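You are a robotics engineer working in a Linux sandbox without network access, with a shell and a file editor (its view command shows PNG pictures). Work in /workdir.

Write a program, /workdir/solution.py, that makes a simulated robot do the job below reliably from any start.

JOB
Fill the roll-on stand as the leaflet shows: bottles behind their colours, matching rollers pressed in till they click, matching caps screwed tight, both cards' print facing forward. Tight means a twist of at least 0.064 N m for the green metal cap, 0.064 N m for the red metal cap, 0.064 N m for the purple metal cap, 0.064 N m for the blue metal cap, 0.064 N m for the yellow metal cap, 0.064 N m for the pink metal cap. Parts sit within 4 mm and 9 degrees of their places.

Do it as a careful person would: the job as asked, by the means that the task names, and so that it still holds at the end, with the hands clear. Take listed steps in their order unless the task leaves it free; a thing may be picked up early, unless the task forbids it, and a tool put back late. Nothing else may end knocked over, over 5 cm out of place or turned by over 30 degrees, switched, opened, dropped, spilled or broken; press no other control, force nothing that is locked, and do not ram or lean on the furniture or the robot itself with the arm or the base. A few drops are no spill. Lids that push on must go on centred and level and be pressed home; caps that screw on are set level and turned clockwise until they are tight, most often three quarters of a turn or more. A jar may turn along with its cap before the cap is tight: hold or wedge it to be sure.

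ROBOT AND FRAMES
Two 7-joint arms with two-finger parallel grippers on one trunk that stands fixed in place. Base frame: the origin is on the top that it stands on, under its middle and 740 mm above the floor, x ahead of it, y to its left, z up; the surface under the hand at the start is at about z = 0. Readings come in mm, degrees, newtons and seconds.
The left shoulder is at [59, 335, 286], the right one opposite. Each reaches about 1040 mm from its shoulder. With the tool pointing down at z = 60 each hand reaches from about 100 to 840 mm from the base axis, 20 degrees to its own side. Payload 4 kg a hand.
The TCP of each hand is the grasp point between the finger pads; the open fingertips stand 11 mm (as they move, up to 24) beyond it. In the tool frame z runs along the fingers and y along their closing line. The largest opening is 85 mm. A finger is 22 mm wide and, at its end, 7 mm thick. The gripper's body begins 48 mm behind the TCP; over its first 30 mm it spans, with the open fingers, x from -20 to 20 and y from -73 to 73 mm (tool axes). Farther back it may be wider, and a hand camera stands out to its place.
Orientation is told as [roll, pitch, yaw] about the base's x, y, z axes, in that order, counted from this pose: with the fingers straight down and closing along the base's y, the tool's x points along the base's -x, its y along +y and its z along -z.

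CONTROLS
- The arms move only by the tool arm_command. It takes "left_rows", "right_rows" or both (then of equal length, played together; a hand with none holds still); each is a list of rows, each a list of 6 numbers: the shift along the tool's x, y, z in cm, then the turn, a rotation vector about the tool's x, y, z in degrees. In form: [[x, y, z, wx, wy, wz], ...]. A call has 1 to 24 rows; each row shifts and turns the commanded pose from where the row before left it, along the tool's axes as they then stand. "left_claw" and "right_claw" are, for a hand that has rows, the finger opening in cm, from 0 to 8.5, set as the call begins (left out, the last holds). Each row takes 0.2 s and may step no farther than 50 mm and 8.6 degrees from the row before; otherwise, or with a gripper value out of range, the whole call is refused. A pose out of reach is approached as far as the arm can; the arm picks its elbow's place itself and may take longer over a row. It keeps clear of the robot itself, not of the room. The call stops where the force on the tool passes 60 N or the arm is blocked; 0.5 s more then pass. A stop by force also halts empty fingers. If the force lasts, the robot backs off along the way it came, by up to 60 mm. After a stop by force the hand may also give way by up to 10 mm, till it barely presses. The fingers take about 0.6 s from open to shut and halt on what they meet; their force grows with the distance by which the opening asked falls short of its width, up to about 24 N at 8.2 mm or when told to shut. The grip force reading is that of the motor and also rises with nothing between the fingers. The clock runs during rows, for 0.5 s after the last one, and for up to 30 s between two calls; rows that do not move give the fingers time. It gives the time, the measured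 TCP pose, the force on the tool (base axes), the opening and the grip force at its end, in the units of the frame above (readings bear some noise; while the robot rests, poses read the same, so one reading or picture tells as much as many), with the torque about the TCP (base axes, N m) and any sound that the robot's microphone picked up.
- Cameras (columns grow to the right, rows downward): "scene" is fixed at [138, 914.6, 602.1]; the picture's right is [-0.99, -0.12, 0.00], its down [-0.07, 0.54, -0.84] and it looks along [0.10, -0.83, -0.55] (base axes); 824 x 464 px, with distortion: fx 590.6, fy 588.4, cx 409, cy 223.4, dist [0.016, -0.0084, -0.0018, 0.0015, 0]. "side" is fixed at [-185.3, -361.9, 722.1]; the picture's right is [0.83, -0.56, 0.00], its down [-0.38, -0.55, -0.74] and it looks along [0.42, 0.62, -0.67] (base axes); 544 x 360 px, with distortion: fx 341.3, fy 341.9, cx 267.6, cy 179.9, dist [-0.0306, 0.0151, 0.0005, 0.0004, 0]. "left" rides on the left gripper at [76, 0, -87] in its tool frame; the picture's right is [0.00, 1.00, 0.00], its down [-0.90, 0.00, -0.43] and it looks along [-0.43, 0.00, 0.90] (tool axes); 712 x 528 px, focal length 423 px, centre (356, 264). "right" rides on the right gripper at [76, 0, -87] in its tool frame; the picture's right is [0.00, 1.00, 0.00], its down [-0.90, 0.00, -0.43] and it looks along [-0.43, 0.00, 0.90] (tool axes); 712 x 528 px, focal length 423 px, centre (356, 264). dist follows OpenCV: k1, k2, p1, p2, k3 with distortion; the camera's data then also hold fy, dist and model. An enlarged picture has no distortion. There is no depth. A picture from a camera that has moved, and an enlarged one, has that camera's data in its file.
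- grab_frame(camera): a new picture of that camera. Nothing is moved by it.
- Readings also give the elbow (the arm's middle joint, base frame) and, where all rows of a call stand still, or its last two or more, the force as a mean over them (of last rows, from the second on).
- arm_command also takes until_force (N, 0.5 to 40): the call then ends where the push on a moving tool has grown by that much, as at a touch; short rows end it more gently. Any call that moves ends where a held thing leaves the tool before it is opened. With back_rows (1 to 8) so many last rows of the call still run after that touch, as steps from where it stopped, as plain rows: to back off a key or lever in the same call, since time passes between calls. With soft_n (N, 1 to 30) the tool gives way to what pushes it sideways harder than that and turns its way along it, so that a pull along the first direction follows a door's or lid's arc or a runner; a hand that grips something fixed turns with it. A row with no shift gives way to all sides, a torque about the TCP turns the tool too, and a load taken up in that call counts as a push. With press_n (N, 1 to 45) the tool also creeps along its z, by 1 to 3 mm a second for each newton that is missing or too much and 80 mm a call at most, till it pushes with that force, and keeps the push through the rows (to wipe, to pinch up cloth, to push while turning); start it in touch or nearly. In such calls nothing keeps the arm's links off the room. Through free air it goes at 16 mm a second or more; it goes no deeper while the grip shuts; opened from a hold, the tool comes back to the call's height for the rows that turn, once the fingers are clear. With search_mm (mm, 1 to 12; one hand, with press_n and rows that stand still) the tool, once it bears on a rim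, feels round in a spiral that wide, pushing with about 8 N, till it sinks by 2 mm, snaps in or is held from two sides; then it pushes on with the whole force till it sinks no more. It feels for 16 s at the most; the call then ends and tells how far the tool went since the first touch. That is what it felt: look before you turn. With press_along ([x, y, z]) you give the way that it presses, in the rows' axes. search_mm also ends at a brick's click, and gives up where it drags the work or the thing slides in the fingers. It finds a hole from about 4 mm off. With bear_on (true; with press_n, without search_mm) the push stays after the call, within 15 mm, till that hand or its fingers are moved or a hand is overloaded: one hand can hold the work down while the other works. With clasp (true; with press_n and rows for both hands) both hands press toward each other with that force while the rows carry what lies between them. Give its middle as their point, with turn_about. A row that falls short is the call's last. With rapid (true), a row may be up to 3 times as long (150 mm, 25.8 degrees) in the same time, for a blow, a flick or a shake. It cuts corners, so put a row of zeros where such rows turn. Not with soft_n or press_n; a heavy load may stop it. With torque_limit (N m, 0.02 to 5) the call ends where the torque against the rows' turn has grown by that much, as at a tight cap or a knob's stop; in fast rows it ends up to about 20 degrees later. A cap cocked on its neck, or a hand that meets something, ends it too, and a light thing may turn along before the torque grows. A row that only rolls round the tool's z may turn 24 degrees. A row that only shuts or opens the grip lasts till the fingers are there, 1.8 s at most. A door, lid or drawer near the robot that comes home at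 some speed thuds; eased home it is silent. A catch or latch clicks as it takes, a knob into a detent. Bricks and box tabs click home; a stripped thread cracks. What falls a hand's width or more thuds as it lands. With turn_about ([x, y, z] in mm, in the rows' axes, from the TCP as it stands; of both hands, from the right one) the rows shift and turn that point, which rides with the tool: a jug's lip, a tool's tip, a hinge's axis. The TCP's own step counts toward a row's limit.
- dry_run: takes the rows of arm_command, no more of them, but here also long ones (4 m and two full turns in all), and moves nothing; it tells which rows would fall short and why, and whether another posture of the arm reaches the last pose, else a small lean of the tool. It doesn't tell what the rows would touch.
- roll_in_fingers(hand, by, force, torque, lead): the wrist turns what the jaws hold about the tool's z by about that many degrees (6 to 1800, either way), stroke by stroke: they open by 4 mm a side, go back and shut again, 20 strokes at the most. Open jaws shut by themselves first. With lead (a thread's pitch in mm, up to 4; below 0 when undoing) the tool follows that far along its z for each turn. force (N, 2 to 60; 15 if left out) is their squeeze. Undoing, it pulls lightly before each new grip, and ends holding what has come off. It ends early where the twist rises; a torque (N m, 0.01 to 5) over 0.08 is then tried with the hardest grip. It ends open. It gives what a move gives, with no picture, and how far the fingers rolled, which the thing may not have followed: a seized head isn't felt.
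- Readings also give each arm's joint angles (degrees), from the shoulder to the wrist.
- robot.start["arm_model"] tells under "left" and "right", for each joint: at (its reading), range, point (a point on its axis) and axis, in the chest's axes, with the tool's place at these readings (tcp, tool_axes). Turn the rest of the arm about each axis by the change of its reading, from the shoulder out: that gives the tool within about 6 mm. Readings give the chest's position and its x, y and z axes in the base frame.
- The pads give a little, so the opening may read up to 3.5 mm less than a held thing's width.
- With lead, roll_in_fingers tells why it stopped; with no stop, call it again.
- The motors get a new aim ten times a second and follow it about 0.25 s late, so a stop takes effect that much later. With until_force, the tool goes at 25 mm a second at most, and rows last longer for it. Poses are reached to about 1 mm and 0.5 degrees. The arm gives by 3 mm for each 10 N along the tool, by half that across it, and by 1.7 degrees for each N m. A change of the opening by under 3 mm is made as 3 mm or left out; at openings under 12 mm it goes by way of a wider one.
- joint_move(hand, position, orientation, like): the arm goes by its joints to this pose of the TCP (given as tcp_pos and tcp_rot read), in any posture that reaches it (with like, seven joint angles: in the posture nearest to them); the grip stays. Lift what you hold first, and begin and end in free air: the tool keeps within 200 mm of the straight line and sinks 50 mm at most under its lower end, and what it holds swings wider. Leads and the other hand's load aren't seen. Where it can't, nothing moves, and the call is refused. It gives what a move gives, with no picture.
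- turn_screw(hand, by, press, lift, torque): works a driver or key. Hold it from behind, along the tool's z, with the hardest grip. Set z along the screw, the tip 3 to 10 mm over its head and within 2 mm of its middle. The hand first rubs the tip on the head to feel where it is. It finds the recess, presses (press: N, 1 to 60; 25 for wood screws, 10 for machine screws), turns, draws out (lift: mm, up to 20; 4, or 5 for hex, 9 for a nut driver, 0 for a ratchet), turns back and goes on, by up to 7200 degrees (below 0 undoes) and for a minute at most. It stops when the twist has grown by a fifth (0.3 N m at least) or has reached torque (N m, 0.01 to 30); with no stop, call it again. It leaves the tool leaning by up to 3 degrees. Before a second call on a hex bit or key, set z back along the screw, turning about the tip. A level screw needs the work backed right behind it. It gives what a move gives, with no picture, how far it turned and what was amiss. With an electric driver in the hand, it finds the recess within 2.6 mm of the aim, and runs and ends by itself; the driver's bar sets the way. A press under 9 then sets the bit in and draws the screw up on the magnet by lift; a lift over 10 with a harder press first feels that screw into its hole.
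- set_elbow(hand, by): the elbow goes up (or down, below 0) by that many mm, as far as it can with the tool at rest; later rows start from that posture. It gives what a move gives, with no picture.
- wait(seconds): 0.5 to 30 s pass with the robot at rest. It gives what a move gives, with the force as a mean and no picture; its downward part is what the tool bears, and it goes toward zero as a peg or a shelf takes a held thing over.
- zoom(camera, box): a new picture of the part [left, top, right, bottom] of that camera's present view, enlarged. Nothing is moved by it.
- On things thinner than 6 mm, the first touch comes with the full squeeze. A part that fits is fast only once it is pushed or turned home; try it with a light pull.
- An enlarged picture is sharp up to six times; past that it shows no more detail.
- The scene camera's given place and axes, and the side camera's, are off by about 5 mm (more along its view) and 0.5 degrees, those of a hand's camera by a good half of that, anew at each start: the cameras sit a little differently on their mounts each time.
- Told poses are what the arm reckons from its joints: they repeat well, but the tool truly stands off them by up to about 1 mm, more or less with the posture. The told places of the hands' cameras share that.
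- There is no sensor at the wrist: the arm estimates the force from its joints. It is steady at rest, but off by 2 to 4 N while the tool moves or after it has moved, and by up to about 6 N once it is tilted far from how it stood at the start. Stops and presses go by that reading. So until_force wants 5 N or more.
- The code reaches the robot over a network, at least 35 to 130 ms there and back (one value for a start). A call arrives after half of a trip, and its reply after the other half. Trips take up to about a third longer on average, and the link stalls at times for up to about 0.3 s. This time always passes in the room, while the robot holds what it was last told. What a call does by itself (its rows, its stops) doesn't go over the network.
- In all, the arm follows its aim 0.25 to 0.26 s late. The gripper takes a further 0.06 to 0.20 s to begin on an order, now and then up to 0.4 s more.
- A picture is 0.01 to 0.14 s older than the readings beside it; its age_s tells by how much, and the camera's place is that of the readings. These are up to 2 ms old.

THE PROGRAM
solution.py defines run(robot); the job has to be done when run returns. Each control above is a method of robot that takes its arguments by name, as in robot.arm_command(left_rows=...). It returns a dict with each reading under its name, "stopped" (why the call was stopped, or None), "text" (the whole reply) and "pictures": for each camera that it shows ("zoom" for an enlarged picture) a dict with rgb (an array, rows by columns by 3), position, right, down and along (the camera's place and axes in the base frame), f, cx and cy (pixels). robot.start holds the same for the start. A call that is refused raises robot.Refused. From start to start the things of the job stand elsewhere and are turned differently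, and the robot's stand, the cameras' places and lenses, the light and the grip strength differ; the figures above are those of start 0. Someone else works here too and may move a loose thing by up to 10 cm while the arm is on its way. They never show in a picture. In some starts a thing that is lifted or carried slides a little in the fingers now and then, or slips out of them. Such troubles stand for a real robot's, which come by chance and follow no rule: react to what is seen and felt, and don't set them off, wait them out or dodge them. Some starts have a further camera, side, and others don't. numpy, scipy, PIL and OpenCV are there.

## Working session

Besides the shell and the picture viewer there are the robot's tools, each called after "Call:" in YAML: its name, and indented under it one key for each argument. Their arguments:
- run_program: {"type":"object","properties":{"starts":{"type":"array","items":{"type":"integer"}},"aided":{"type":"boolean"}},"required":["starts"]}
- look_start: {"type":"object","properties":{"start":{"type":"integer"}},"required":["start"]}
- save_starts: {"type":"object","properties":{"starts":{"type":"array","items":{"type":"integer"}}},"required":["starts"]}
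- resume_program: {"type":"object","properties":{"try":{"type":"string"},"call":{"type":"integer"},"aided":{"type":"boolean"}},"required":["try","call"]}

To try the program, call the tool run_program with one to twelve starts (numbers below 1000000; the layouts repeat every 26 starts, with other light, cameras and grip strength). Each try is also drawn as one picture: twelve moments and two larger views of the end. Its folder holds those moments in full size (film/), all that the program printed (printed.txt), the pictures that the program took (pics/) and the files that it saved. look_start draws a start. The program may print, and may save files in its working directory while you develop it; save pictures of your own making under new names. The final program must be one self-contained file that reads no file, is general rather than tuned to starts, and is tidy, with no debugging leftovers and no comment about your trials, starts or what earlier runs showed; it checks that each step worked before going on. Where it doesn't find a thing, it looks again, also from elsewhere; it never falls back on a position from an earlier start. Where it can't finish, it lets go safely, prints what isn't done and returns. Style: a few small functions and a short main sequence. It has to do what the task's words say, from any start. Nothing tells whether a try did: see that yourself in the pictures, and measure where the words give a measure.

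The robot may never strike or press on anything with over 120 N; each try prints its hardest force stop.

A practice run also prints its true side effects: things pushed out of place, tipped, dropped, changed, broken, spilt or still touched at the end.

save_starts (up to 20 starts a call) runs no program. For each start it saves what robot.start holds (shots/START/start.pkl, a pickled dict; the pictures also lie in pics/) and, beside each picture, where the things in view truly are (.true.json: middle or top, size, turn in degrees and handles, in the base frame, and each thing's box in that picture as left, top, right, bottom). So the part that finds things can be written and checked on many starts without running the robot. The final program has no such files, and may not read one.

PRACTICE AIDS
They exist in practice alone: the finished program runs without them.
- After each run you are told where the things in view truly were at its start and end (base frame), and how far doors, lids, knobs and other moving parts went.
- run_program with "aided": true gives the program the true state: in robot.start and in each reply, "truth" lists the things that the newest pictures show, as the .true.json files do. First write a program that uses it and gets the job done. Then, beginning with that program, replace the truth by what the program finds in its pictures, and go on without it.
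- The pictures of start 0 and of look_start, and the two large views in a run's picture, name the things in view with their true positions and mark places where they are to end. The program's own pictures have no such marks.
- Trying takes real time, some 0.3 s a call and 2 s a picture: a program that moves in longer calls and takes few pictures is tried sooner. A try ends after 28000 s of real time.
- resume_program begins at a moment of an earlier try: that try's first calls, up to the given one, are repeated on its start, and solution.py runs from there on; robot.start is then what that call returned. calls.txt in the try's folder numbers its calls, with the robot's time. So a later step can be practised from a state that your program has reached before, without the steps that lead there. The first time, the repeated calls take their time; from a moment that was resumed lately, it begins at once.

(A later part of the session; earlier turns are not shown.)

```bash
cd /workdir; cat src/c_vision.py src/d_arm.py
```

```text
# ---------------------------------------------------------------- pictures

DIRECTIONS = np.array([heading(a)[:2] for a in range(0, 360, 15)])


class Camera:
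    """What is learnt about a camera: its colour cast and how far it sits off its told place."""

    def __init__(self, name, picture):
        self.name, self.f, self.size = name, picture["f"], np.array(picture["rgb"].shape[1::-1])
        pixels = picture["rgb"][::4, ::4].reshape(-1, 3).astype(float)
        top = pixels.max(1)
        grey = pixels[(np.ptp(pixels, axis=1) < 0.2 * top) & (top > 50) & (top < 245)]
        self.gains = np.median(grey.mean(1, keepdims=True) / grey, 0).astype(np.float32)
        self.offset = np.eye(4)


class View:
    """One picture, kept as the outlines of its coloured patches."""

    def __init__(self, camera, picture, slip=0.0):
        self.camera, self.f = camera, picture["f"]
        self.centre, self.size = np.array([picture["cx"], picture["cy"]]), np.array(picture["rgb"].shape[1::-1])
        u, _, vt = np.linalg.svd(np.c_[picture["right"], picture["down"], picture["along"]])
        self.told = shift(*(picture["position"] - slip))
        self.told[:3, :3] = u @ vt
        smooth = cv2.GaussianBlur(picture["rgb"].astype(np.float32), (0, 0), 0.7)
        hue, saturation, value = cv2.split(cv2.cvtColor(smooth * camera.gains, cv2.COLOR_RGB2HSV))
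        self.patches, self.value = {}, np.clip(value, 0, 255).astype(np.uint8)
        for colour, (middle, width, least) in HUES.items():
            mask = (np.abs(wrap(hue - middle)) < width) & (saturation > least) & (saturation * value > 18)
            found = cv2.findContours(mask.astype(np.uint8), cv2.RETR_EXTERNAL, cv2.CHAIN_APPROX_NONE)[0]
            self.patches[colour] = [c[:, 0] + 0.5 for c in found if cv2.contourArea(c) >= 4]

    @property
    def pose(self):
        return self.told @ self.camera.offset

    def project(self, points):
        pose = self.pose
        local = (points - pose[:3, 3]) @ pose[:3, :3]
        return local[..., :2] / np.maximum(local[..., 2:], 1.0) * self.f + self.centre

    def lift(self, pixels, height):
        """Where the rays through these pixels come down to a height."""
        pose = self.pose
        rays = np.c_[(pixels - self.centre) / self.f, np.ones(len(pixels))] @ pose[:3, :3].T
        return pose[:3, 3] + rays * ((height - pose[2, 3]) / np.minimum(rays[:, 2], -0.02))[:, None]

    def spots(self, colour, height):
        """Middle and area of each patch of a colour, taken to lie level at a height."""
        spots = []
        for patch in self.patches[colour]:
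            hull = cv2.convexHull(self.lift(patch, height)[:, :2].astype(np.float32))
            m = cv2.moments(hull)
            if m["m00"] > 0:
                spots.append((m["m10"] / m["m00"], m["m01"] / m["m00"], m["m00"]))
        return np.reshape(spots, (-1, 3))

    def outline(self, kind, pose):
        """A kind's pieces at a pose. Of a bottle's label only what faces the camera shows."""
        if kind is not BOTTLE:
            return apply(pose, kind.pieces)
        rays = apply(inv(pose), self.pose[:3, 3]) - BAND
        facing = (rays * BAND_NORMALS).sum(1) / norm(rays, axis=1)
        return apply(pose, [np.where(facing[:, None] > 0.03, BAND, BAND[facing.argmax()])])

    def extents(self, shape):
        """How far each convex piece (a set of points) reaches in each direction of the picture."""
        return (self.project(shape) @ DIRECTIONS.T).max(1)

    def scale(self, shape):
        """Pixels per mm at the pieces."""
        return self.f / max((shape.mean((0, 1)) - self.told[:3, 3]) @ self.told[:3, 2], 1.0)

    def measure(self, shape, colours, slack):
        """The extents of the colours within slack of the pieces; NaN where they run on beyond."""
        seen = np.full((len(shape), len(DIRECTIONS)), np.nan)
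        limits, speck = self.extents(shape) + slack * self.scale(shape) + 3, 12 * self.scale(shape) ** 2
        for i, colour in enumerate(colours):
            pixels = np.vstack([p for p in self.patches[colour] if cv2.contourArea(np.float32(p)) > speck] + [np.zeros((0, 2))])
            reach = pixels @ DIRECTIONS.T
            near = (reach <= limits[i]).all(1)
            if near.sum() >= 6:
                pixels, reach = pixels[near], reach[near]
                cut = (reach > limits[i] - 1.5).any(1) | (pixels < 2).any(1) | (pixels > self.size - 2).any(1)
                seen[i] = np.where(cut[reach.argmax(0)], np.nan, reach.max(0) + 0.5)
        return seen

    def share(self, shape, colours, tolerance=0.8):
        """How much of the pieces' outline the picture bears out."""
        off = self.extents(shape) - self.measure(shape, colours, tolerance + 2)
        return np.mean(abs(np.nan_to_num(off, nan=1e9)) < tolerance * self.scale(shape) + 0.7)


def fit(shape, colours, guess, spread, views, slacks=(8, 3, 1.5)):
    """Fits shape(x, view), one convex piece per colour, to the outlines in the views.

    Returns x and, for each view, the share of the shape's outline that the picture bears out.
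    """
    guess = x = np.array(guess, float)

    def costs(x, seen, tolerance):
        shapes = [shape(x, view) for view in views]
        off = np.nan_to_num([(view.extents(p) - s) / (tolerance * view.scale(p) + 0.7)
                             for view, p, s in zip(views, shapes, seen)]).ravel()
        return np.r_[np.sign(off) * np.sqrt(np.log1p(off ** 2)), (x - guess) / spread]

    for slack in slacks:
        seen = [view.measure(shape(x, view), colours, slack) for view in views]
        x = least_squares(costs, x, args=(seen, slack / 5), method="lm", xtol=1e-4, ftol=1e-4).x
    return x, np.array([view.share(shape(x, view), colours) for view in views])


def refit(thing, pose, views, spread=(4, 4, 0.2, 10), slacks=(8, 3, 1.5)):
    """The pose, shifted and turned about the vertical, that fits the views, and their shares."""
    def moved(x):
        return nudged(pose, x[:3], turn(z=x[3]))

    x, shares = fit(lambda x, view: view.outline(thing.kind, moved(x)), thing.colours, np.zeros(4), spread, views, slacks)
    return moved(x), shares


def right_way_round(thing, pose, view):
    """A lying part's pose, end for end if the finer shape of its outline is better met so."""
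    def misfit(pose):
        shape = view.outline(thing.kind, pose)
        off = (view.extents(shape) - view.measure(shape, thing.colours, 2)) / view.scale(shape)
        return np.minimum(abs(np.nan_to_num(off, nan=1)), 1).mean()

    fits = [refit(thing, pose @ turn(y=a), [view], (4, 4, 0.3, 10), (6, 2, 1)) for a in (0, 180)]
    return min(fits, key=lambda f: misfit(f[0]))


def find_pattern(marks, views):
    """The pose that lays six marks, one of each colour, on the patches of a view, and that view; or None."""
    best, found = 3.3, None
    for view in views:
        spots = [view.spots(colour, mark[2]) for colour, mark in zip(COLOURS, marks)]
        spots = [s[(s[:, 2] > 90) & (s[:, 2] < 1300), :2] for s in spots]
        for i, j in combinations(range(6), 2):
            for a, b in product(spots[i], spots[j]):
                if abs(norm(a - b) - norm((marks[i] - marks[j])[:2])) < 6:
                    yaw = bearing(b - a) - bearing(marks[j] - marks[i])
                    turned = apply(turn(z=yaw), marks)[:, :2]
                    origin = (a + b - turned[i] - turned[j]) / 2
                    gaps = np.array([norm(s - m - origin, axis=1).min(initial=99) for s, m in zip(spots, turned)])
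                    hits = np.maximum(1 - (gaps / 6) ** 2, 0).sum()
                    if hits > best:
                        best, found = hits, (place(*origin, 0, yaw), [view])
    return found


def find_by_colours(thing, views):
    """The pose of a thing that bears a piece of each colour, or None."""
    found = find_pattern(thing.kind.pieces.mean(1), views)
    return found and refit(thing, *found)[0]


def sightings(thing, views, allowed):
    """Poses at which the views show the thing, each with a score that takes two views to pass 0.6."""
    shape = thing.kind.pieces
    size = norm(np.ptp(shape[0], axis=0))
    for height, pitch in thing.kind.rests:
        middle = shift(*-(shape[0].min(0) + shape[0].max(0)) / 2)
        level = height - (turn(y=pitch) @ middle)[2, 3]
        spots = [view.spots(thing.colours[0], level) for view in views]
        spots = [s[(s[:, 2] > size ** 2 / 14) & (s[:, 2] < size ** 2), :2] for s in spots]
        if thing.kind is BOTTLE:
            rays = [s - view.pose[:2, 3] for view, s in zip(views, spots)]
            spots = [s + 6 * r / norm(r, axis=1, keepdims=True) for s, r in zip(spots, rays)]
        tried, reach = [], 4 + size / 10
        for spot in np.vstack(spots):
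            near = [(view, s[norm(s - spot, axis=1).argmin()]) for view, s in zip(views, spots)
                    if norm(s - spot, axis=1).min(initial=99) < reach]
            if allowed(spot) and all(norm(spot - other) > reach for other in tried):
                tried.append(spot)
                seen_by, centre = [view for view, _ in near], np.median([s for _, s in near], 0)
                poses = [place(*centre, level, yaw, pitch) @ middle for yaw in range(0, 360, 15)]
                pose = max(poses, key=lambda p: sum(view.share(view.outline(thing.kind, p), thing.colours, 2) for view in seen_by))
                pose, shares = refit(thing, pose, seen_by, slacks=(5, 2))
                yield np.sort(shares)[-2:].sum() / 2 + 0.03 * (shares > 0.6).sum(), pose


# ---------------------------------------------------------------- one arm

TO_TCP = shift(z=-24)
MOUNT = shift(76.3, 0, -110.5) @ turn(y=-25.5) @ turn(z=90)
UPPER_ARM, FOREARM, HAND = 421.0, 314.5, 333.5
STILL = [0.0] * 6
NO_BALLS = np.zeros((0, 4))


def hand_boxes(opening):
    """The gripper as boxes (low corner, high corner) in the hand's frame, mirrored in y."""
    y = opening / 2
    return np.array([[(-11, y, -38), (11, y + 6.5, 0)], [(-7, y, -44), (7, y + 13, -6.5)],
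                     [(-20, 0, -72), (20, y + 28, -44)], [(-20, 0, -110), (20, 75, -65)],
                     [(-53, 0, -146), (101, 18, -110)], [(35, 0, -194), (81, 42, -162)]], float)


def reach(rise, margin):
    """The radii between which the wrist can stand at a height over the shoulder, the upper arm leaning out."""
    nearest, farthest, upright = np.sqrt(np.maximum([254 ** 2 - rise ** 2, 723 ** 2 - rise ** 2, FOREARM ** 2 - (rise - 418) ** 2], 0))
    return max(nearest, upright + margin, 160), farthest


def links(shoulder, elbow, hand, play=20):
    """Balls along the upper arm, the forearm and the wrist, with play for the elbow to swing aside."""
    wrist, palm = apply(hand, [(0, 0, -HAND), (0, 0, -140)])
    lines = [((*shoulder, 50), (*elbow, 50 + play), 10), ((*elbow, 50 + play), (*wrist, 48), 8), ((*wrist, 42), (*palm, 42), 7)]
    return np.vstack([np.linspace(*line) for line in lines])[4:]


class Arm:
    """Moves one arm and its camera, and keeps track of the pose that it was last sent to."""

    def __init__(self, robot, side):
        self.robot, self.side, self.sign = robot, side, 1 if side == "left" else -1
        self.shoulder = np.array([60.0, 330.0 * self.sign, 286.0])
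        self.read(robot.start)
        self.aim, self.claw = self.pose, self.opening
        self.held, self.load, self.width = None, NO_BALLS, 0.0  # of the thing in the hand: pose, balls and width
        self.model = {key: np.array(value) for key, value in robot.start["arm_model"][side].items()}
        picture = robot.start["pictures"][side]
        self.camera = Camera(side, picture)
        self.slip = picture["position"] - (self.pose @ MOUNT)[:3, 3]

    def read(self, reply):
        roll, pitch, yaw = reply[f"{self.side}_tcp_rot"]
        self.pose = place(*reply[f"{self.side}_tcp_pos"], yaw, pitch) @ turn(x=roll) @ DOWN @ inv(TO_TCP)
        self.opening = reply[f"{self.side}_opening"]
        self.joints = reply[f"{self.side}_joint angles"]
        self.elbow = np.array(reply[f"{self.side}_elbow"], float)
        self.text = reply["text"]

    def elbow_for(self, hand):
        """The elbow's highest place for a pose of the hand, or None if that is out of reach."""
        line = apply(hand, (0, 0, -HAND)) - self.shoulder
        span, (nearest, farthest) = norm(line), reach(line[2], 10)
        if not nearest - 2 < norm(line[:2]) < farthest + 2:
            return None
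        along, line = (UPPER_ARM ** 2 - FOREARM ** 2 + span ** 2) / (2 * span), line / span
        across = UP - line * line[2]
        elbow = along * line + np.sqrt(UPPER_ARM ** 2 - along ** 2) * across / norm(across)
        forearm, side = (span * line - elbow) / FOREARM, heading(bearing(line) + 90)
        ahead, aside, inward = np.array([forearm, side, np.cross(side, forearm)]) @ hand[:3, 2]
        return self.shoulder + elbow if ahead > -0.36 and inward > max(0.25 - aside ** 2, -0.25) else None

    def twist(self, hand):
        """The last joint's angle at a pose: the tool's spin, and what a sideways lean adds to that."""
        hinge = np.cross(apply(hand, (0, 0, -HAND)) - self.elbow_for(hand), hand[:3, 2]) @ hand[:3, :3]
        spin = self.posture(hand)[5]
        return spin + wrap(bearing(hinge) + 90 - spin)

    def skeleton(self, joints):
        """A point on each joint's axis and the TCP, and the axes."""
        pose, points, axes = shift(z=self.shoulder[2]), [], []
        for point, axis, angle in zip(self.model["point"], self.model["axis"], joints - self.model["at"]):
            points.append(apply(pose, point))
            axes.append(pose[:3, :3] @ axis)
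            pose = pose @ shift(*point) @ turn(*axis * angle) @ shift(*-point)
        return np.array(points + [apply(pose, self.model["tcp"])]), np.array(axes)

    def elbows_along(self, path):
        """Where the elbow goes on a path, given that the joints share each step with the least motion."""
        joints = np.array(self.joints, float)
        for a, b in pairwise(pose @ TO_TCP for pose in [self.aim] + path):
            for _ in range(2):
                points, axes = self.skeleton(joints)
                jacobian = np.c_[np.cross(axes, points[7] - points[:7]) * np.pi / 180, axes].T
                joints += np.linalg.pinv(jacobian) @ np.r_[(b - a)[:3, 3], rotation_vector(b @ inv(a))] / 2
            yield points[3]

    def body(self, hand=None):
        """Balls over the moving parts of the arm, as it stands or with the hand at a pose."""
        hand, elbow, play = (self.pose, self.elbow, 0) if hand is None else (hand, self.elbow_for(hand), 20)
        gripper = balls(apply(hand, [(0, 0, -25), (0, 0, -88), (80, 0, -125), (58, 0, -178)]), [40, 80, 32, 50])
        return gripper if elbow is None else np.vstack([links(self.shoulder, elbow, hand, play), gripper])

    def posture(self, hand=None):
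        """The wrist's bearing and radius, the tips' height, the tool's lean (2) and its spin."""
        pose = self.aim if hand is None else hand
        wrist, axis = apply(pose, (0, 0, -HAND)) - self.shoulder, np.cross(-UP, pose[:3, 2])
        lean = axis / max(norm(axis), 1e-9) * np.degrees(np.arctan2(norm(axis), -pose[2, 2]))
        spin = wrap(bearing((turn(*-lean) @ pose)[:3, 0]) - bearing(wrist))
        if hand is None:
            spin += 360 * round((-self.sign * self.joints[6] - spin) / 360)
        return np.array([bearing(wrist), norm(wrist[:2]), pose[2, 3], lean[0], lean[1], spin])

    def hand_at(self, around, radius, height, lean_x, lean_y, spin):
        """The pose for a posture, with the radius brought within reach."""
        hand = turn(lean_x, lean_y) @ turn(z=around + spin + 180) @ DOWN
        radius = np.clip(radius, *reach(height - HAND * hand[2, 2] - self.shoulder[2], 45))
        hand[:3, 3] = self.shoulder + radius * heading(around) + HAND * hand[:3, 2]
        hand[2, 3] = height
        return hand

    def effort(self, a, b):
        """About how many rows lie between two postures."""
        d = b - a
        way = norm([np.radians(d[0]) * (a[1] + b[1]) / 2, d[1], d[2]]) + 5 * norm(d[3:5])
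        return max(way / 42, norm([d[3], d[4], d[0] + d[5]]) / 8.2)

    def glide(self, a, b):
        """Poses from one posture to another, the wrist going straight where its column lets it."""
        poses, arc = [], min(abs(b[0] - a[0]) / 180, 0.95)
        for t in np.linspace(0, 1, int(self.effort(a, b)) + 2)[1:]:
            now = a + (b - a) * t
            now[1] = np.sinc(arc) / ((1 - t) * np.sinc(arc * (1 - t)) / a[1] + t * np.sinc(arc * t) / b[1])
            poses.append(self.hand_at(*now))
        return poses

    def rows(self, path, longest=48.0, widest=8.5):
        rows, last = [], self.aim @ TO_TCP
        for pose in path:
            step, last = inv(last) @ pose @ TO_TCP, pose @ TO_TCP
            move, spin = step[:3, 3], rotation_vector(step)
            only_rolls = norm(move) + norm(spin[:2]) < 1e-4
            count = int(max(norm(move) / longest, norm(spin) / (max(widest, 21) if only_rolls else widest))) + 1
            for _ in range(count):
                rows.append(np.round([*(move / count / 10), *(spin / count)], 5).tolist())
                move = move @ turn(*spin / count)[:3, :3]
        return rows

    def call(self, control, **arguments):
        """Makes a call that moves the arm; False if it is refused or stopped."""
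        try:
            reply = control(**arguments)
        except self.robot.Refused:
            return False
        self.read(reply)
        return not reply["stopped"] and "out of reach" not in self.text

    def can_follow(self, path):
        corners = path[::-1][::len(path) // 24 + 1][::-1]
        try:
            return "fall short" not in self.robot.dry_run(**{f"{self.side}_rows": self.rows(corners, 4000, 180)})["text"]
        except self.robot.Refused:
            return False

    def play(self, path, claw=None, rest=0, **options):
        """Goes through the poses; False if the arm was stopped on the way."""
        rows = self.rows(path) + [STILL] * rest
        if claw is not None:
            self.claw, options[f"{self.side}_claw"] = claw, claw / 10
        done = all(self.call(self.robot.arm_command, **{f"{self.side}_rows": rows[i:i + 24]}, **options)
                   for i in range(0, len(rows), 24))
        self.aim = path[-1] if done else self.pose
        return done

    def grip(self, claw):
        self.play([self.aim], claw, rest=1)

    def holds(self):
        return abs(self.opening - self.width) < min(self.width - 0.9, 3)

    def roll(self, by, torque):
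        """Turns a cap clockwise along its thread; gives whether the twist rose to the torque."""
        self.call(self.robot.roll_in_fingers, hand=self.side, by=by, force=24, torque=torque, lead=PITCH)
        self.aim, self.claw = self.pose, self.opening
        note('rolled', self.text.split("fingers rolled:")[-1].split()[0], "rose to the torque" in self.text)
        return "rose to the torque" in self.text

    def move(self, path, claw=None, **options):
        """Goes through free air, and learns from where the hand ends how far its aim is off."""
        arrived = self.play(path, claw, rest=1, **options)
        error = inv(self.aim) @ self.pose
        self.aim = self.aim @ shift(*0.6 * error[:3, 3]) @ turn(*0.6 * rotation_vector(error))
        return arrived

    def settle(self, hand):
        for _ in range(3):
            if norm((self.pose - hand)[:2, 3]) < 0.6 and abs((self.pose - hand)[2, 3]) < 1.0:
                break
            self.move([hand])

    def straighten(self):
        """Lifts the hand and brings the arm into the plain posture, elbow up, that all paths count on."""
        self.move([above(self.pose, max(345 - self.pose[2, 3], 0))])
        around, radius, height, _, _, spin = self.posture()
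        spin = np.clip(spin, -150, 150)
        tcp = self.hand_at(around, radius, height, 0, 0, spin) @ TO_TCP
        self.call(self.robot.joint_move, hand=self.side, position=tcp[:3, 3].tolist(), orientation=[0, 0, bearing(-tcp[:3, 0])],
                  like=[-self.sign * around, 20, 0, 85, 0, 80, -self.sign * spin])
        self.aim = self.pose
        self.raise_elbow(25)

    def raise_elbow(self, beyond=70):
        best = self.elbow_for(self.pose)
        if best is not None and norm(best - self.elbow) > beyond:
            self.call(self.robot.set_elbow, hand=self.side, by=300)

    def zoom(self, low, high):
        picture = self.robot.zoom(camera=self.side, box=np.rint([*low, *high]).astype(int).tolist())["pictures"]["zoom"]
        self.slip = 0.85 * self.slip + 0.15 * (picture["position"] - (self.pose @ MOUNT)[:3, 3])
        return picture

    def picture(self, points, margin):
        """A view from the hand's camera, enlarged around the points."""
        local = apply(inv(self.pose @ MOUNT), np.reshape(points, (-1, 3)))
        size, pixels = self.camera.size, local[:, :2] / local[:, 2:] * self.camera.f
        span = np.ptp(pixels, axis=0) + 2 * margin * self.camera.f / local[:, 2].mean()
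        half = size / 2 * np.clip((span / size).max(), 1 / 6, 1)
        middle = np.clip((pixels.min(0) + pixels.max(0) + size) / 2, half, size - half)
        return View(self.camera, self.zoom(middle - half, middle + half), self.slip)

    def panorama(self):
        """All that the hand's camera sees, put together from four enlarged quarters."""
        half = self.camera.size // 2
        quarters = [[self.zoom(half * (i, j), half * (i + 1, j + 1)) for i in (0, 1)] for j in (0, 1)]
        whole = np.vstack([np.hstack([quarter["rgb"] for quarter in row]) for row in quarters])
        return View(self.camera, dict(quarters[0][0], rgb=whole), self.slip)
```

```bash
cd /workdir; cat src/e_cell.py src/f_scene.py
```

```text
# ---------------------------------------------------------------- both arms among the obstacles

ROBOT = np.vstack([balls(grid((60,), (-330, 330), range(10, 330, 20)), 50),
                   balls([(0, 0, 10), (0, 0, 30), (0, 0, 55), (-80, 0, 98)], [50, 48, 42, 36]),
                   balls(grid(range(-100, 61, 16), (-14, 14), (86,)), 21),
                   balls(np.linspace((0, 0, 100), (-160, 0, 750), 30), 26)])
PARKED = [(290, 200), (370, 340), (470, 340)]  # the wrist's radius and the tips' height of an arm that waits


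def gap(some, others):
    distances = norm(some[:, None, :3] - others[:, :3], axis=2) - some[:, 3:] - others[:, 3]
    return distances.min(initial=999.0)


class Cell:
    """Plans and makes the moves of both arms among what is known to be in the way."""

    def __init__(self, robot, things):
        self.arms, self.things = [Arm(robot, "right"), Arm(robot, "left")], things
        self.ready, self.floor, self.fixed = self.arms, 0.0, ROBOT

    def solids(self, *left_out):
        return np.vstack([self.fixed] + [t.solid() for t in self.things if t.pose is not None and t not in left_out])

    def clearance(self, arm, hand, opening, solids, load=NO_BALLS):
        """How far the arm stays from the solids at a pose; load is balls in the hand's frame."""
        elbow, boxes = arm.elbow_for(hand), hand_boxes(opening)
        middles, halves = boxes.mean(1), (boxes[:, 1] - boxes[:, 0]) / 2
        lowest = hand[2, 3] + middles @ np.r_[hand[2, 0], -abs(hand[2, 1]), hand[2, 2]] - halves @ abs(hand[2, :3])
        if elbow is None or (lowest < self.floor + np.array([0, 0, 5, 5, 5, 5])).any():
            return -999.0
        local = apply(inv(hand), solids[:, :3])
        near = norm(local + (0, 0, 90), axis=1) - solids[:, 3] < 290
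        local, radii = local[near], solids[near, 3]
        mirrored = np.c_[local[:, 0], abs(local[:, 1]), local[:, 2]]
        outside = norm(np.maximum(abs(mirrored[:, None] - middles) - halves, 0), axis=2).min(1) - radii
        arm_balls = links(arm.shoulder, elbow, hand)
        tall = solids[solids[:, 2] + solids[:, 3] > arm_balls[:, 2].min() - 70]
        return min(outside.min(initial=999.0), gap(arm_balls, tall), gap(load, balls(local, radii)))

    def ways(self, arm, start, goal):
        """Ways from a posture to a pose, the low and plain ones first."""
        here, end = arm.hand_at(*start), arm.posture(goal)
        lowest = 0 if norm((goal - here)[:2, 3]) < 40 else 120
        for back, lean, height, radius in product((0, 90), (1, 0), (lowest, 155, 200, 260, 330, 400), (999, 520, 300)):
            out, into = np.r_[arm.posture(here @ shift(z=-back))[:5], start[5]], arm.posture(goal @ shift(z=-back))
            vias = [np.r_[p[0], min(p[1], radius), max(p[2], height), p[3:5] * lean, p[5]] for p in (out, into)]
            stops = pairwise([start, out, *vias, into, end])
            yield [pose for a, b in stops if norm(b - a) > 1 for pose in arm.glide(a, b)][:-1] + [goal]

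    def route(self, arm, goal, opening, solids, load=NO_BALLS, start=None):
        """The lowest clear way to a pose, as a list of poses, or None."""
        start, known = arm.posture(start), {}

        def room(pose):
            if (key := pose.round(2).tobytes()) not in known:
                known[key] = self.clearance(arm, pose, opening, solids, load)
            return known[key]

        first, last = room(arm.hand_at(*start)), room(goal)
        for path in self.ways(arm, start, goal) if last > 1.5 else ():
            if all(room(pose) >= min(14, last, max(first, min(first + 6 * (i - 2), 2))) - 1 for i, pose in enumerate(path)):
                return path
        return None

    def other(self, arm):
        return self.arms[1 - self.arms.index(arm)]

    def make_way(self, arm, busy, wanted=30):
        """Takes the arm away from the balls in busy, if it is nearer than wanted; False if it stays among them."""
        room, now = gap(arm.body(), busy), arm.posture()
        if room > wanted or self.floor > 300:
            return True
        solids, opening, options = np.vstack([self.solids(), self.other(arm).body()]), max(arm.claw, arm.opening), []
        for around, (radius, height), spin in product(range(-50, 151, 20), PARKED, (np.clip(now[5], -120, 120), 0)):
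            posture = np.array([around * arm.sign, radius, max(height, self.floor + 25), 0, 0, spin])
            hand = arm.hand_at(*posture)
            gained = gap(arm.body(hand), busy)
            if gained > min(room - 30, wanted) and self.clearance(arm, hand, opening, solids, arm.load) > 5:
                options.append((arm.effort(now, posture) + radius / 20 - min(gained, wanted + 70), hand))
        for _, hand in sorted(options, key=cost_of)[::3]:
            path = self.route(arm, hand, opening, solids, arm.load)
            if path and arm.can_follow(path) and self.follow(arm, path):
                break
        note('make way', arm.side, wanted, round(room), round(gap(arm.body(), busy)))
        return gap(arm.body(), busy) > -10

    def follow(self, arm, path, claw=None):
        """Goes along a path, and lifts the elbow again before the tool's turning draws it far aside."""
        solids = np.vstack([self.solids(), self.other(arm).body()])
        while path:
            count = 0
            for pose, elbow in zip(path, arm.elbows_along(path)):
                planned = arm.elbow_for(pose)
                aside = 0 if planned is None else norm(elbow - planned)
                if aside > 170 or (aside > 25 and gap(links(arm.shoulder, elbow, pose, 0)[:14], solids) < 30):
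                    break
                count += 1
            if not arm.move(path[:max(count, 1)], claw):
                return False
            path = path[max(count, 1):]
            arm.raise_elbow(15 if path else 70)
        return True

    def travel(self, arm, goal, claw=None, then=()):
        """Goes to a pose, if the arm can get there and go on through the poses in then. The other arm makes way."""
        other = self.other(arm)
        for _ in range(2):
            path = self.route(arm, goal, max(arm.claw, arm.opening) if claw is None else claw, self.solids(), arm.load)
            if path is None:
                break
            if self.make_way(other, np.vstack([arm.body(pose) for pose in [*path, *then][::-2]])):
                return arm.can_follow([*path, *then]) and self.follow(arm, path, claw)
            self.make_way(arm, other.body(), 200)
        return False

    def withdraw(self):
        """Takes both hands up and away from the work."""
        for arm in self.arms:
            around, radius, height, _, _, spin = arm.posture()
            self.travel(arm, arm.hand_at(around, min(radius, 380), max(height, 300), 0, 0, np.clip(spin, -120, 120)))

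    def in_sight(self, eye, target, solids):
        solids = solids[(solids[:, 3] < 200) & (norm(solids[:, :3] - target, axis=1) > 22)]
        line = eye - target
        along = np.clip((solids[:, :3] - target) @ line / (line @ line), 0, 1)
        return (norm(solids[:, :3] - target - along[:, None] * line, axis=1) - solids[:, 3]).min() > 7

    def viewpoints(self, arm, points, distance, slant, side):
        """Poses from which the arm's camera takes in the points, each with its cost."""
        target, now = points.mean(0), arm.posture()
        for around, askew, tilt, steeper in product(range(0, 360, 30), (0, -50, 50), (0, -22, 22), (0, -10, 14)):
            hand = place(0, 0, 0, around + 180 + askew, tilt) @ DOWN
            eye = target + distance * place(0, 0, 0, around, slant + steeper)[:3, 2]
            hand[:3, 3] = eye - hand[:3, :3] @ MOUNT[:3, 3]
            local = apply(inv(hand @ MOUNT), points)
            u, v = (local[:, :2] / local[:, 2:]).T
            if abs(u).max() < 0.76 and -0.56 < v.min() and v.max() < 0.13 and arm.elbow_for(hand) is not None:
                posture = arm.posture(hand)
                cost = arm.effort(now, posture) + abs(askew) / 12 + abs(tilt) / 4 + abs(steeper) / 3
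                if abs(posture[5]) < 145:
                    yield cost + (0 if side is None else abs(wrap(around - side)) / 3), arm, hand

    def face(self, points, distance, arms=None, slant=28, side=None, through=()):
        """Brings a camera to where it sees the points from about that far; gives its arm, or None."""
        points, solids = np.reshape(points, (-1, 3)), self.solids()
        for farther in (1, 1.4, 2):
            options = [o for arm in arms or self.ready for o in self.viewpoints(arm, points, distance * farther, slant, side)]
            tries = 0
            for _, arm, hand in sorted(options, key=cost_of):
                if (tries < 6 and self.in_sight((hand @ MOUNT)[:3, 3], points.mean(0), self.solids(*through))
                        and self.clearance(arm, hand, max(arm.claw, arm.opening), solids, arm.load) > 14):
                    tries += 1
                    if self.travel(arm, hand):
                        return arm
        return None


# ---------------------------------------------------------------- finding the things

# Spots of the workplace in the leaflet's frame, each with the side from which it is looked at.
OVERVIEW = [(270, -130, -90), (20, -130, -90), (-230, -110, -90), (-230, -300, 60), (20, -330, 90), (270, -320, 120)]
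CLOSER = [(x, y, side + x / 3) for side in (0, 180) for x, y in grid(range(-300, 401, 175), (-90, -340))]
FARTHER = [(340, 120, -100), (-320, 120, -80), (580, -120, -160), (580, -380, 170), (-540, -120, -20), (-540, -380, 10),
           (250, -540, 90), (-200, -540, 90), (600, 120, -130), (-600, 120, -50)]


class Scene(Cell):
    """Finds the things of the job and keeps track of them."""

    def __init__(self, robot):
        self.stand = Thing(STAND, *COLOURS, name="stand")
        self.leaflet = Thing(LEAFLET, *COLOURS, name="leaflet")
        self.holder = Thing(HOLDER, "yellow", "wood", name="card holder")
        self.bottles, self.rollers, self.caps = (
            [Thing(kind, colour, seat=shift(*POCKETS[colour], height)) for colour in COLOURS]
            for kind, height in ((BOTTLE, 41.5), (ROLLER, 80), (CAP, 83)))
        self.cards = [Thing(HEADER, name="header card", base=self.holder, local=shift(0, 17, 80), seat=shift(0, 55.5, 83)),
                      Thing(PRICE, "yellow", name="price card", base=self.holder, local=shift(0, -17, 32), seat=shift(0, -60, 35))]
        self.parts = self.bottles + self.rollers + self.caps
        self.loose = [self.holder, Thing(RACK, "wood")] + self.parts
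        super().__init__(robot, [self.stand, self.leaflet] + self.loose + self.cards)
        self.first_views = [View(Camera(name, p), p) for name, p in robot.start["pictures"].items()]

    def may_lie_at(self, spot, area):
        """Whether a spot is in an area of the table, and neither under the leaflet nor on the stand."""
        bench, stand = (apply(inv(thing.pose), (*spot, 0))[:2] for thing in (self.leaflet, self.stand))
        inside = (area[0] < bench).all() and (bench < area[1]).all()
        return inside and (bench[1] < 0 or abs(bench[0]) > 210) and (abs(stand) > (80, 68)).any()

    def views_of(self, spots, distance):
        for x, y, side in spots:
            arm = self.face((x, y, 0), distance, slant=40, side=side)
            if arm:
                yield arm.panorama()

    def on_bench(self, spots):
        pose = self.leaflet.pose
        return [(*apply(pose, (x, y, 0))[:2], side + bearing(pose[:3, 0])) for x, y, side in spots]

    def mind_neighbours(self):
        """Keeps out of the neighbours' room, except close round the things found in the workplace."""
        beside = balls(apply(self.leaflet.pose, BESIDE[:, :3]), BESIDE[:, 3])
        ours = np.vstack([NO_BALLS] + [thing.solid() for thing in self.loose if thing.pose is not None]) * (1, 1, 0, 1)
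        self.fixed = np.vstack([ROBOT] + [ball for ball in beside if gap(ours, ball[None] * (1, 1, 0, 1)) > 25])

    def find_furniture(self):
        """Finds the stand and the leaflet, looking round from high up if need be."""
        self.floor, views = 315, self.first_views
        for arm in self.arms:
            arm.straighten()
        more = self.views_of(grid((300, 450), (0, -400, 300), (180,)), 600)
        while views:
            for thing in (self.stand, self.leaflet):
                if thing.pose is None:
                    thing.put(find_by_colours(thing, views))
            if self.stand.pose is not None and self.leaflet.pose is not None:
                return True
            views = list(islice(more, 1))
        return False

    def calibrate(self, arm):
        """Finds how the camera sits on the hand, by rolling the hand round above the stand's labels."""
        middle = self.stand.pose[:3, 3] + STAND_TOP * UP
        for tilt in (0, 20, -20, 35):
            axis = place(*middle, bearing(arm.shoulder - middle), tilt)
            poses = [axis @ place(0, 0, height, spin) @ DOWN for height, spin in
                     ((180, -110), (180, 0), (180, 110), (85, 110), (85, 0), (85, -110))]
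            if all(arm.elbow_for(pose) is not None for pose in poses):
                break
        views = [arm.picture(self.stand.points(), 12) for pose in poses if self.travel(arm, pose)]
        stand = find_by_colours(self.stand, views[-1:])
        if len(views) < 4 or stand is None:
            return False

        def shape(x, view):
            sag = x[9:].reshape(-1, 3)[views.index(view)]
            remount = view.pose @ inv(shift(*x[3:6]) @ turn(*x[6:9])) @ inv(view.pose)
            return apply(remount @ shift(*sag) @ stand @ place(x[0], x[1], 0, x[2]), LABELS)

        spread = [9, 9, 9, 3, 3, 3, 0.5, 0.5, 0.5] + [0.15] * 3 * len(views)
        x, shares = fit(shape, COLOURS, np.zeros(len(spread)), spread, views, (14, 6, 3, 1.5))
        note('calibrate', arm.side, x[:9].round(2).tolist(), x[9:].round(1).tolist(), shares.round(2).tolist())
        self.stand.put(stand @ place(x[0], x[1], 0, x[2]))
        if shares.min() > 0.4:
            arm.camera.offset = arm.camera.offset @ shift(*x[3:6]) @ turn(*x[6:9])
        return shares.min() > 0.4

    def locate(self, thing, views, more, area=WORKPLACE, leniency=0.0):
        """Finds a thing in the views; looks closer at what might be it, and takes more views."""
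        checked = []
        while True:
            found = sorted(sightings(thing, views, lambda spot: self.may_lie_at(spot, area)), key=lambda f: -f[0])
            note('locate', thing.name, [(round(float(s), 2), p[:2, 3].round().tolist()) for s, p in found[:3]])
            if found and found[0][0] + leniency > (0.6 if thing is self.holder else 0.75):
                thing.put(found[0][1])
                return True
            doubtful = [pose for score, pose in found if score > 0.25 and len(checked) < 6
                        and sum(norm(pose[:2, 3] - spot) < 25 for spot in checked) < 2]
            if doubtful:
                pose = doubtful[0]
                checked.append(pose[:2, 3])
                side = bearing(-pose[:3, 1]) + 60 * (len(checked) % 2) - 30
                arm = self.face(apply(pose, thing.kind.pieces), 280, slant=36, side=side, through=[self.holder] + self.cards)
                views += [arm.picture(apply(pose, thing.kind.pieces), 40)] if arm else []
            elif fresh := list(islice(more, 1)):
                views += fresh
            else:
                return False

    def survey(self):
        if not self.find_furniture():
            return False
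        self.floor = 175
        self.mind_neighbours()
        views = list(self.views_of(self.on_bench(OVERVIEW), 450))
        for thing in (self.stand, self.leaflet):
            pose = find_by_colours(thing, views)
            if pose is not None:
                thing.put(refit(thing, pose, views)[0])
        more = self.views_of(self.on_bench(CLOSER), 360)
        self.locate(self.holder, views, more, leniency=0.2)
        self.floor = 75
        self.ready = [arm for arm in self.arms if self.calibrate(arm) or self.calibrate(arm)]
        for thing in self.loose if self.ready else ():
            self.locate(thing, views, more)
        self.floor = 0
        self.mind_neighbours()
        return bool(self.ready)

    def look_for(self, thing):
        """Finds a thing anew: first round the spot where it was last, then all over the table."""
        thing.put(None)
        self.floor, side = 110 if thing is self.stand else 75, bearing(-self.leaflet.pose[:3, 1])
        more = chain(self.views_of([(*thing.last_seen[:2], side + a) for a in (40, -60, 160)], 330),
                     self.views_of(self.on_bench(OVERVIEW + FARTHER + CLOSER), 400))
        found = any(map(self.find_stand, more)) if thing is self.stand else self.locate(thing, list(islice(more, 2)), more, TABLE)
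        self.floor = 0
        self.mind_neighbours()
        return found

    def check(self, arm, thing):
        """Takes a thing's exact place from where the camera is; False if it isn't about there."""
        view = arm.picture(thing.points(), 14)
        lying = abs(thing.pose[2, 2]) < 0.5 and thing.kind is not BOTTLE
        pose, (share,) = right_way_round(thing, thing.pose, view) if lying else refit(thing, thing.pose, [view])
        note('check', thing.name, pose[:3, 3], (pose - thing.pose)[:3, 3], rotation_vector(pose @ inv(thing.pose)), round(share, 2))
        if share > 0.5:
            thing.put(above(pose, thing.pose[2, 3] - pose[2, 3]))
        return share > 0.5

    def inspect(self, thing):
        """Has a close look at a thing, and looks for it if it has gone."""
        for _ in range(3):
            if thing.pose is not None:
                side = bearing(-thing.pose[:3, 1]) if thing is self.holder else None
                slant = 32 if thing.kind in (BOTTLE, HOLDER) else 12
                arm = self.face(thing.points(), 240, slant=slant, side=side, through=[thing] + self.cards * (thing is self.holder))
                if arm is None or self.check(arm, thing):
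                    return True
            if not self.look_for(thing):
                return False
        return False

    def fit_stand(self, view, pose, doubt):
        """Takes the stand's exact place from its labels and bottles; False if it isn't about at the pose."""
        bottles = [bottle for bottle in self.bottles if bottle.base is self.stand]
        colours = COLOURS + tuple(bottle.colours[0] for bottle in bottles)

        def shape(x, view):
            stand = nudged(pose, x[:3], turn(z=x[3]))
            return pieces(*apply(stand, LABELS), *(view.outline(BOTTLE, stand @ b.local)[0] for b in bottles))

        x, _ = fit(shape, colours, np.zeros(4), (doubt, doubt, 0.12, doubt), [view], (3.3 * doubt, 2, 1))
        shares = sorted(view.share(piece[None], [colour]) for piece, colour in zip(shape(x, view), colours))
        note('stand', x, round(np.mean(shares[-3:]), 2))
        if found := np.mean(shares[-3:]) > 0.35:
            self.stand.put(nudged(pose, x[:3] * (1, 1, 0), turn(z=x[3])))
        return found

    def find_stand(self, view):
        """Finds the stand in a view by the pattern of its labels, or of its labels and caps."""
        labels = LABELS.mean(1)
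        tops = np.array([cap.local[:3, 3] if cap.base else label for cap, label in zip(self.caps, labels)])
        guesses = (find_pattern(marks, [view]) for marks in (labels, tops))
        return any(self.fit_stand(view, guess[0], 3) for guess in guesses if guess)

    def check_stand(self, arm):
        """Makes sure of the stand's place from where the camera is."""
        view = arm.picture(self.stand.points(), 16)
        return self.fit_stand(view, self.stand.pose, 1.5) or self.fit_stand(view, self.stand.pose, 4)

    def in_seat(self, arm, thing):
        """Whether a thing shows where it was put, from where the camera is or else from elsewhere."""
        others = (self.face(thing.points(), 240, slant=slant, through=self.stack(thing)) for slant in (30, 15))
        for arm in filter(None, chain([arm], others)):
            pose, (share,) = refit(thing, thing.pose, [arm.picture(thing.points(), 14)], (1, 1, 1, 5))
            note('seated', thing.name, (pose - thing.pose)[:3, 3], round(share, 2))
            if share > 0.2:
                return True
        return False

    def stack(self, thing):
        """The thing and the parts of its colour in the stand."""
        return [thing] + [part for part in self.parts if part.base is self.stand and part.colours == thing.colours]
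```

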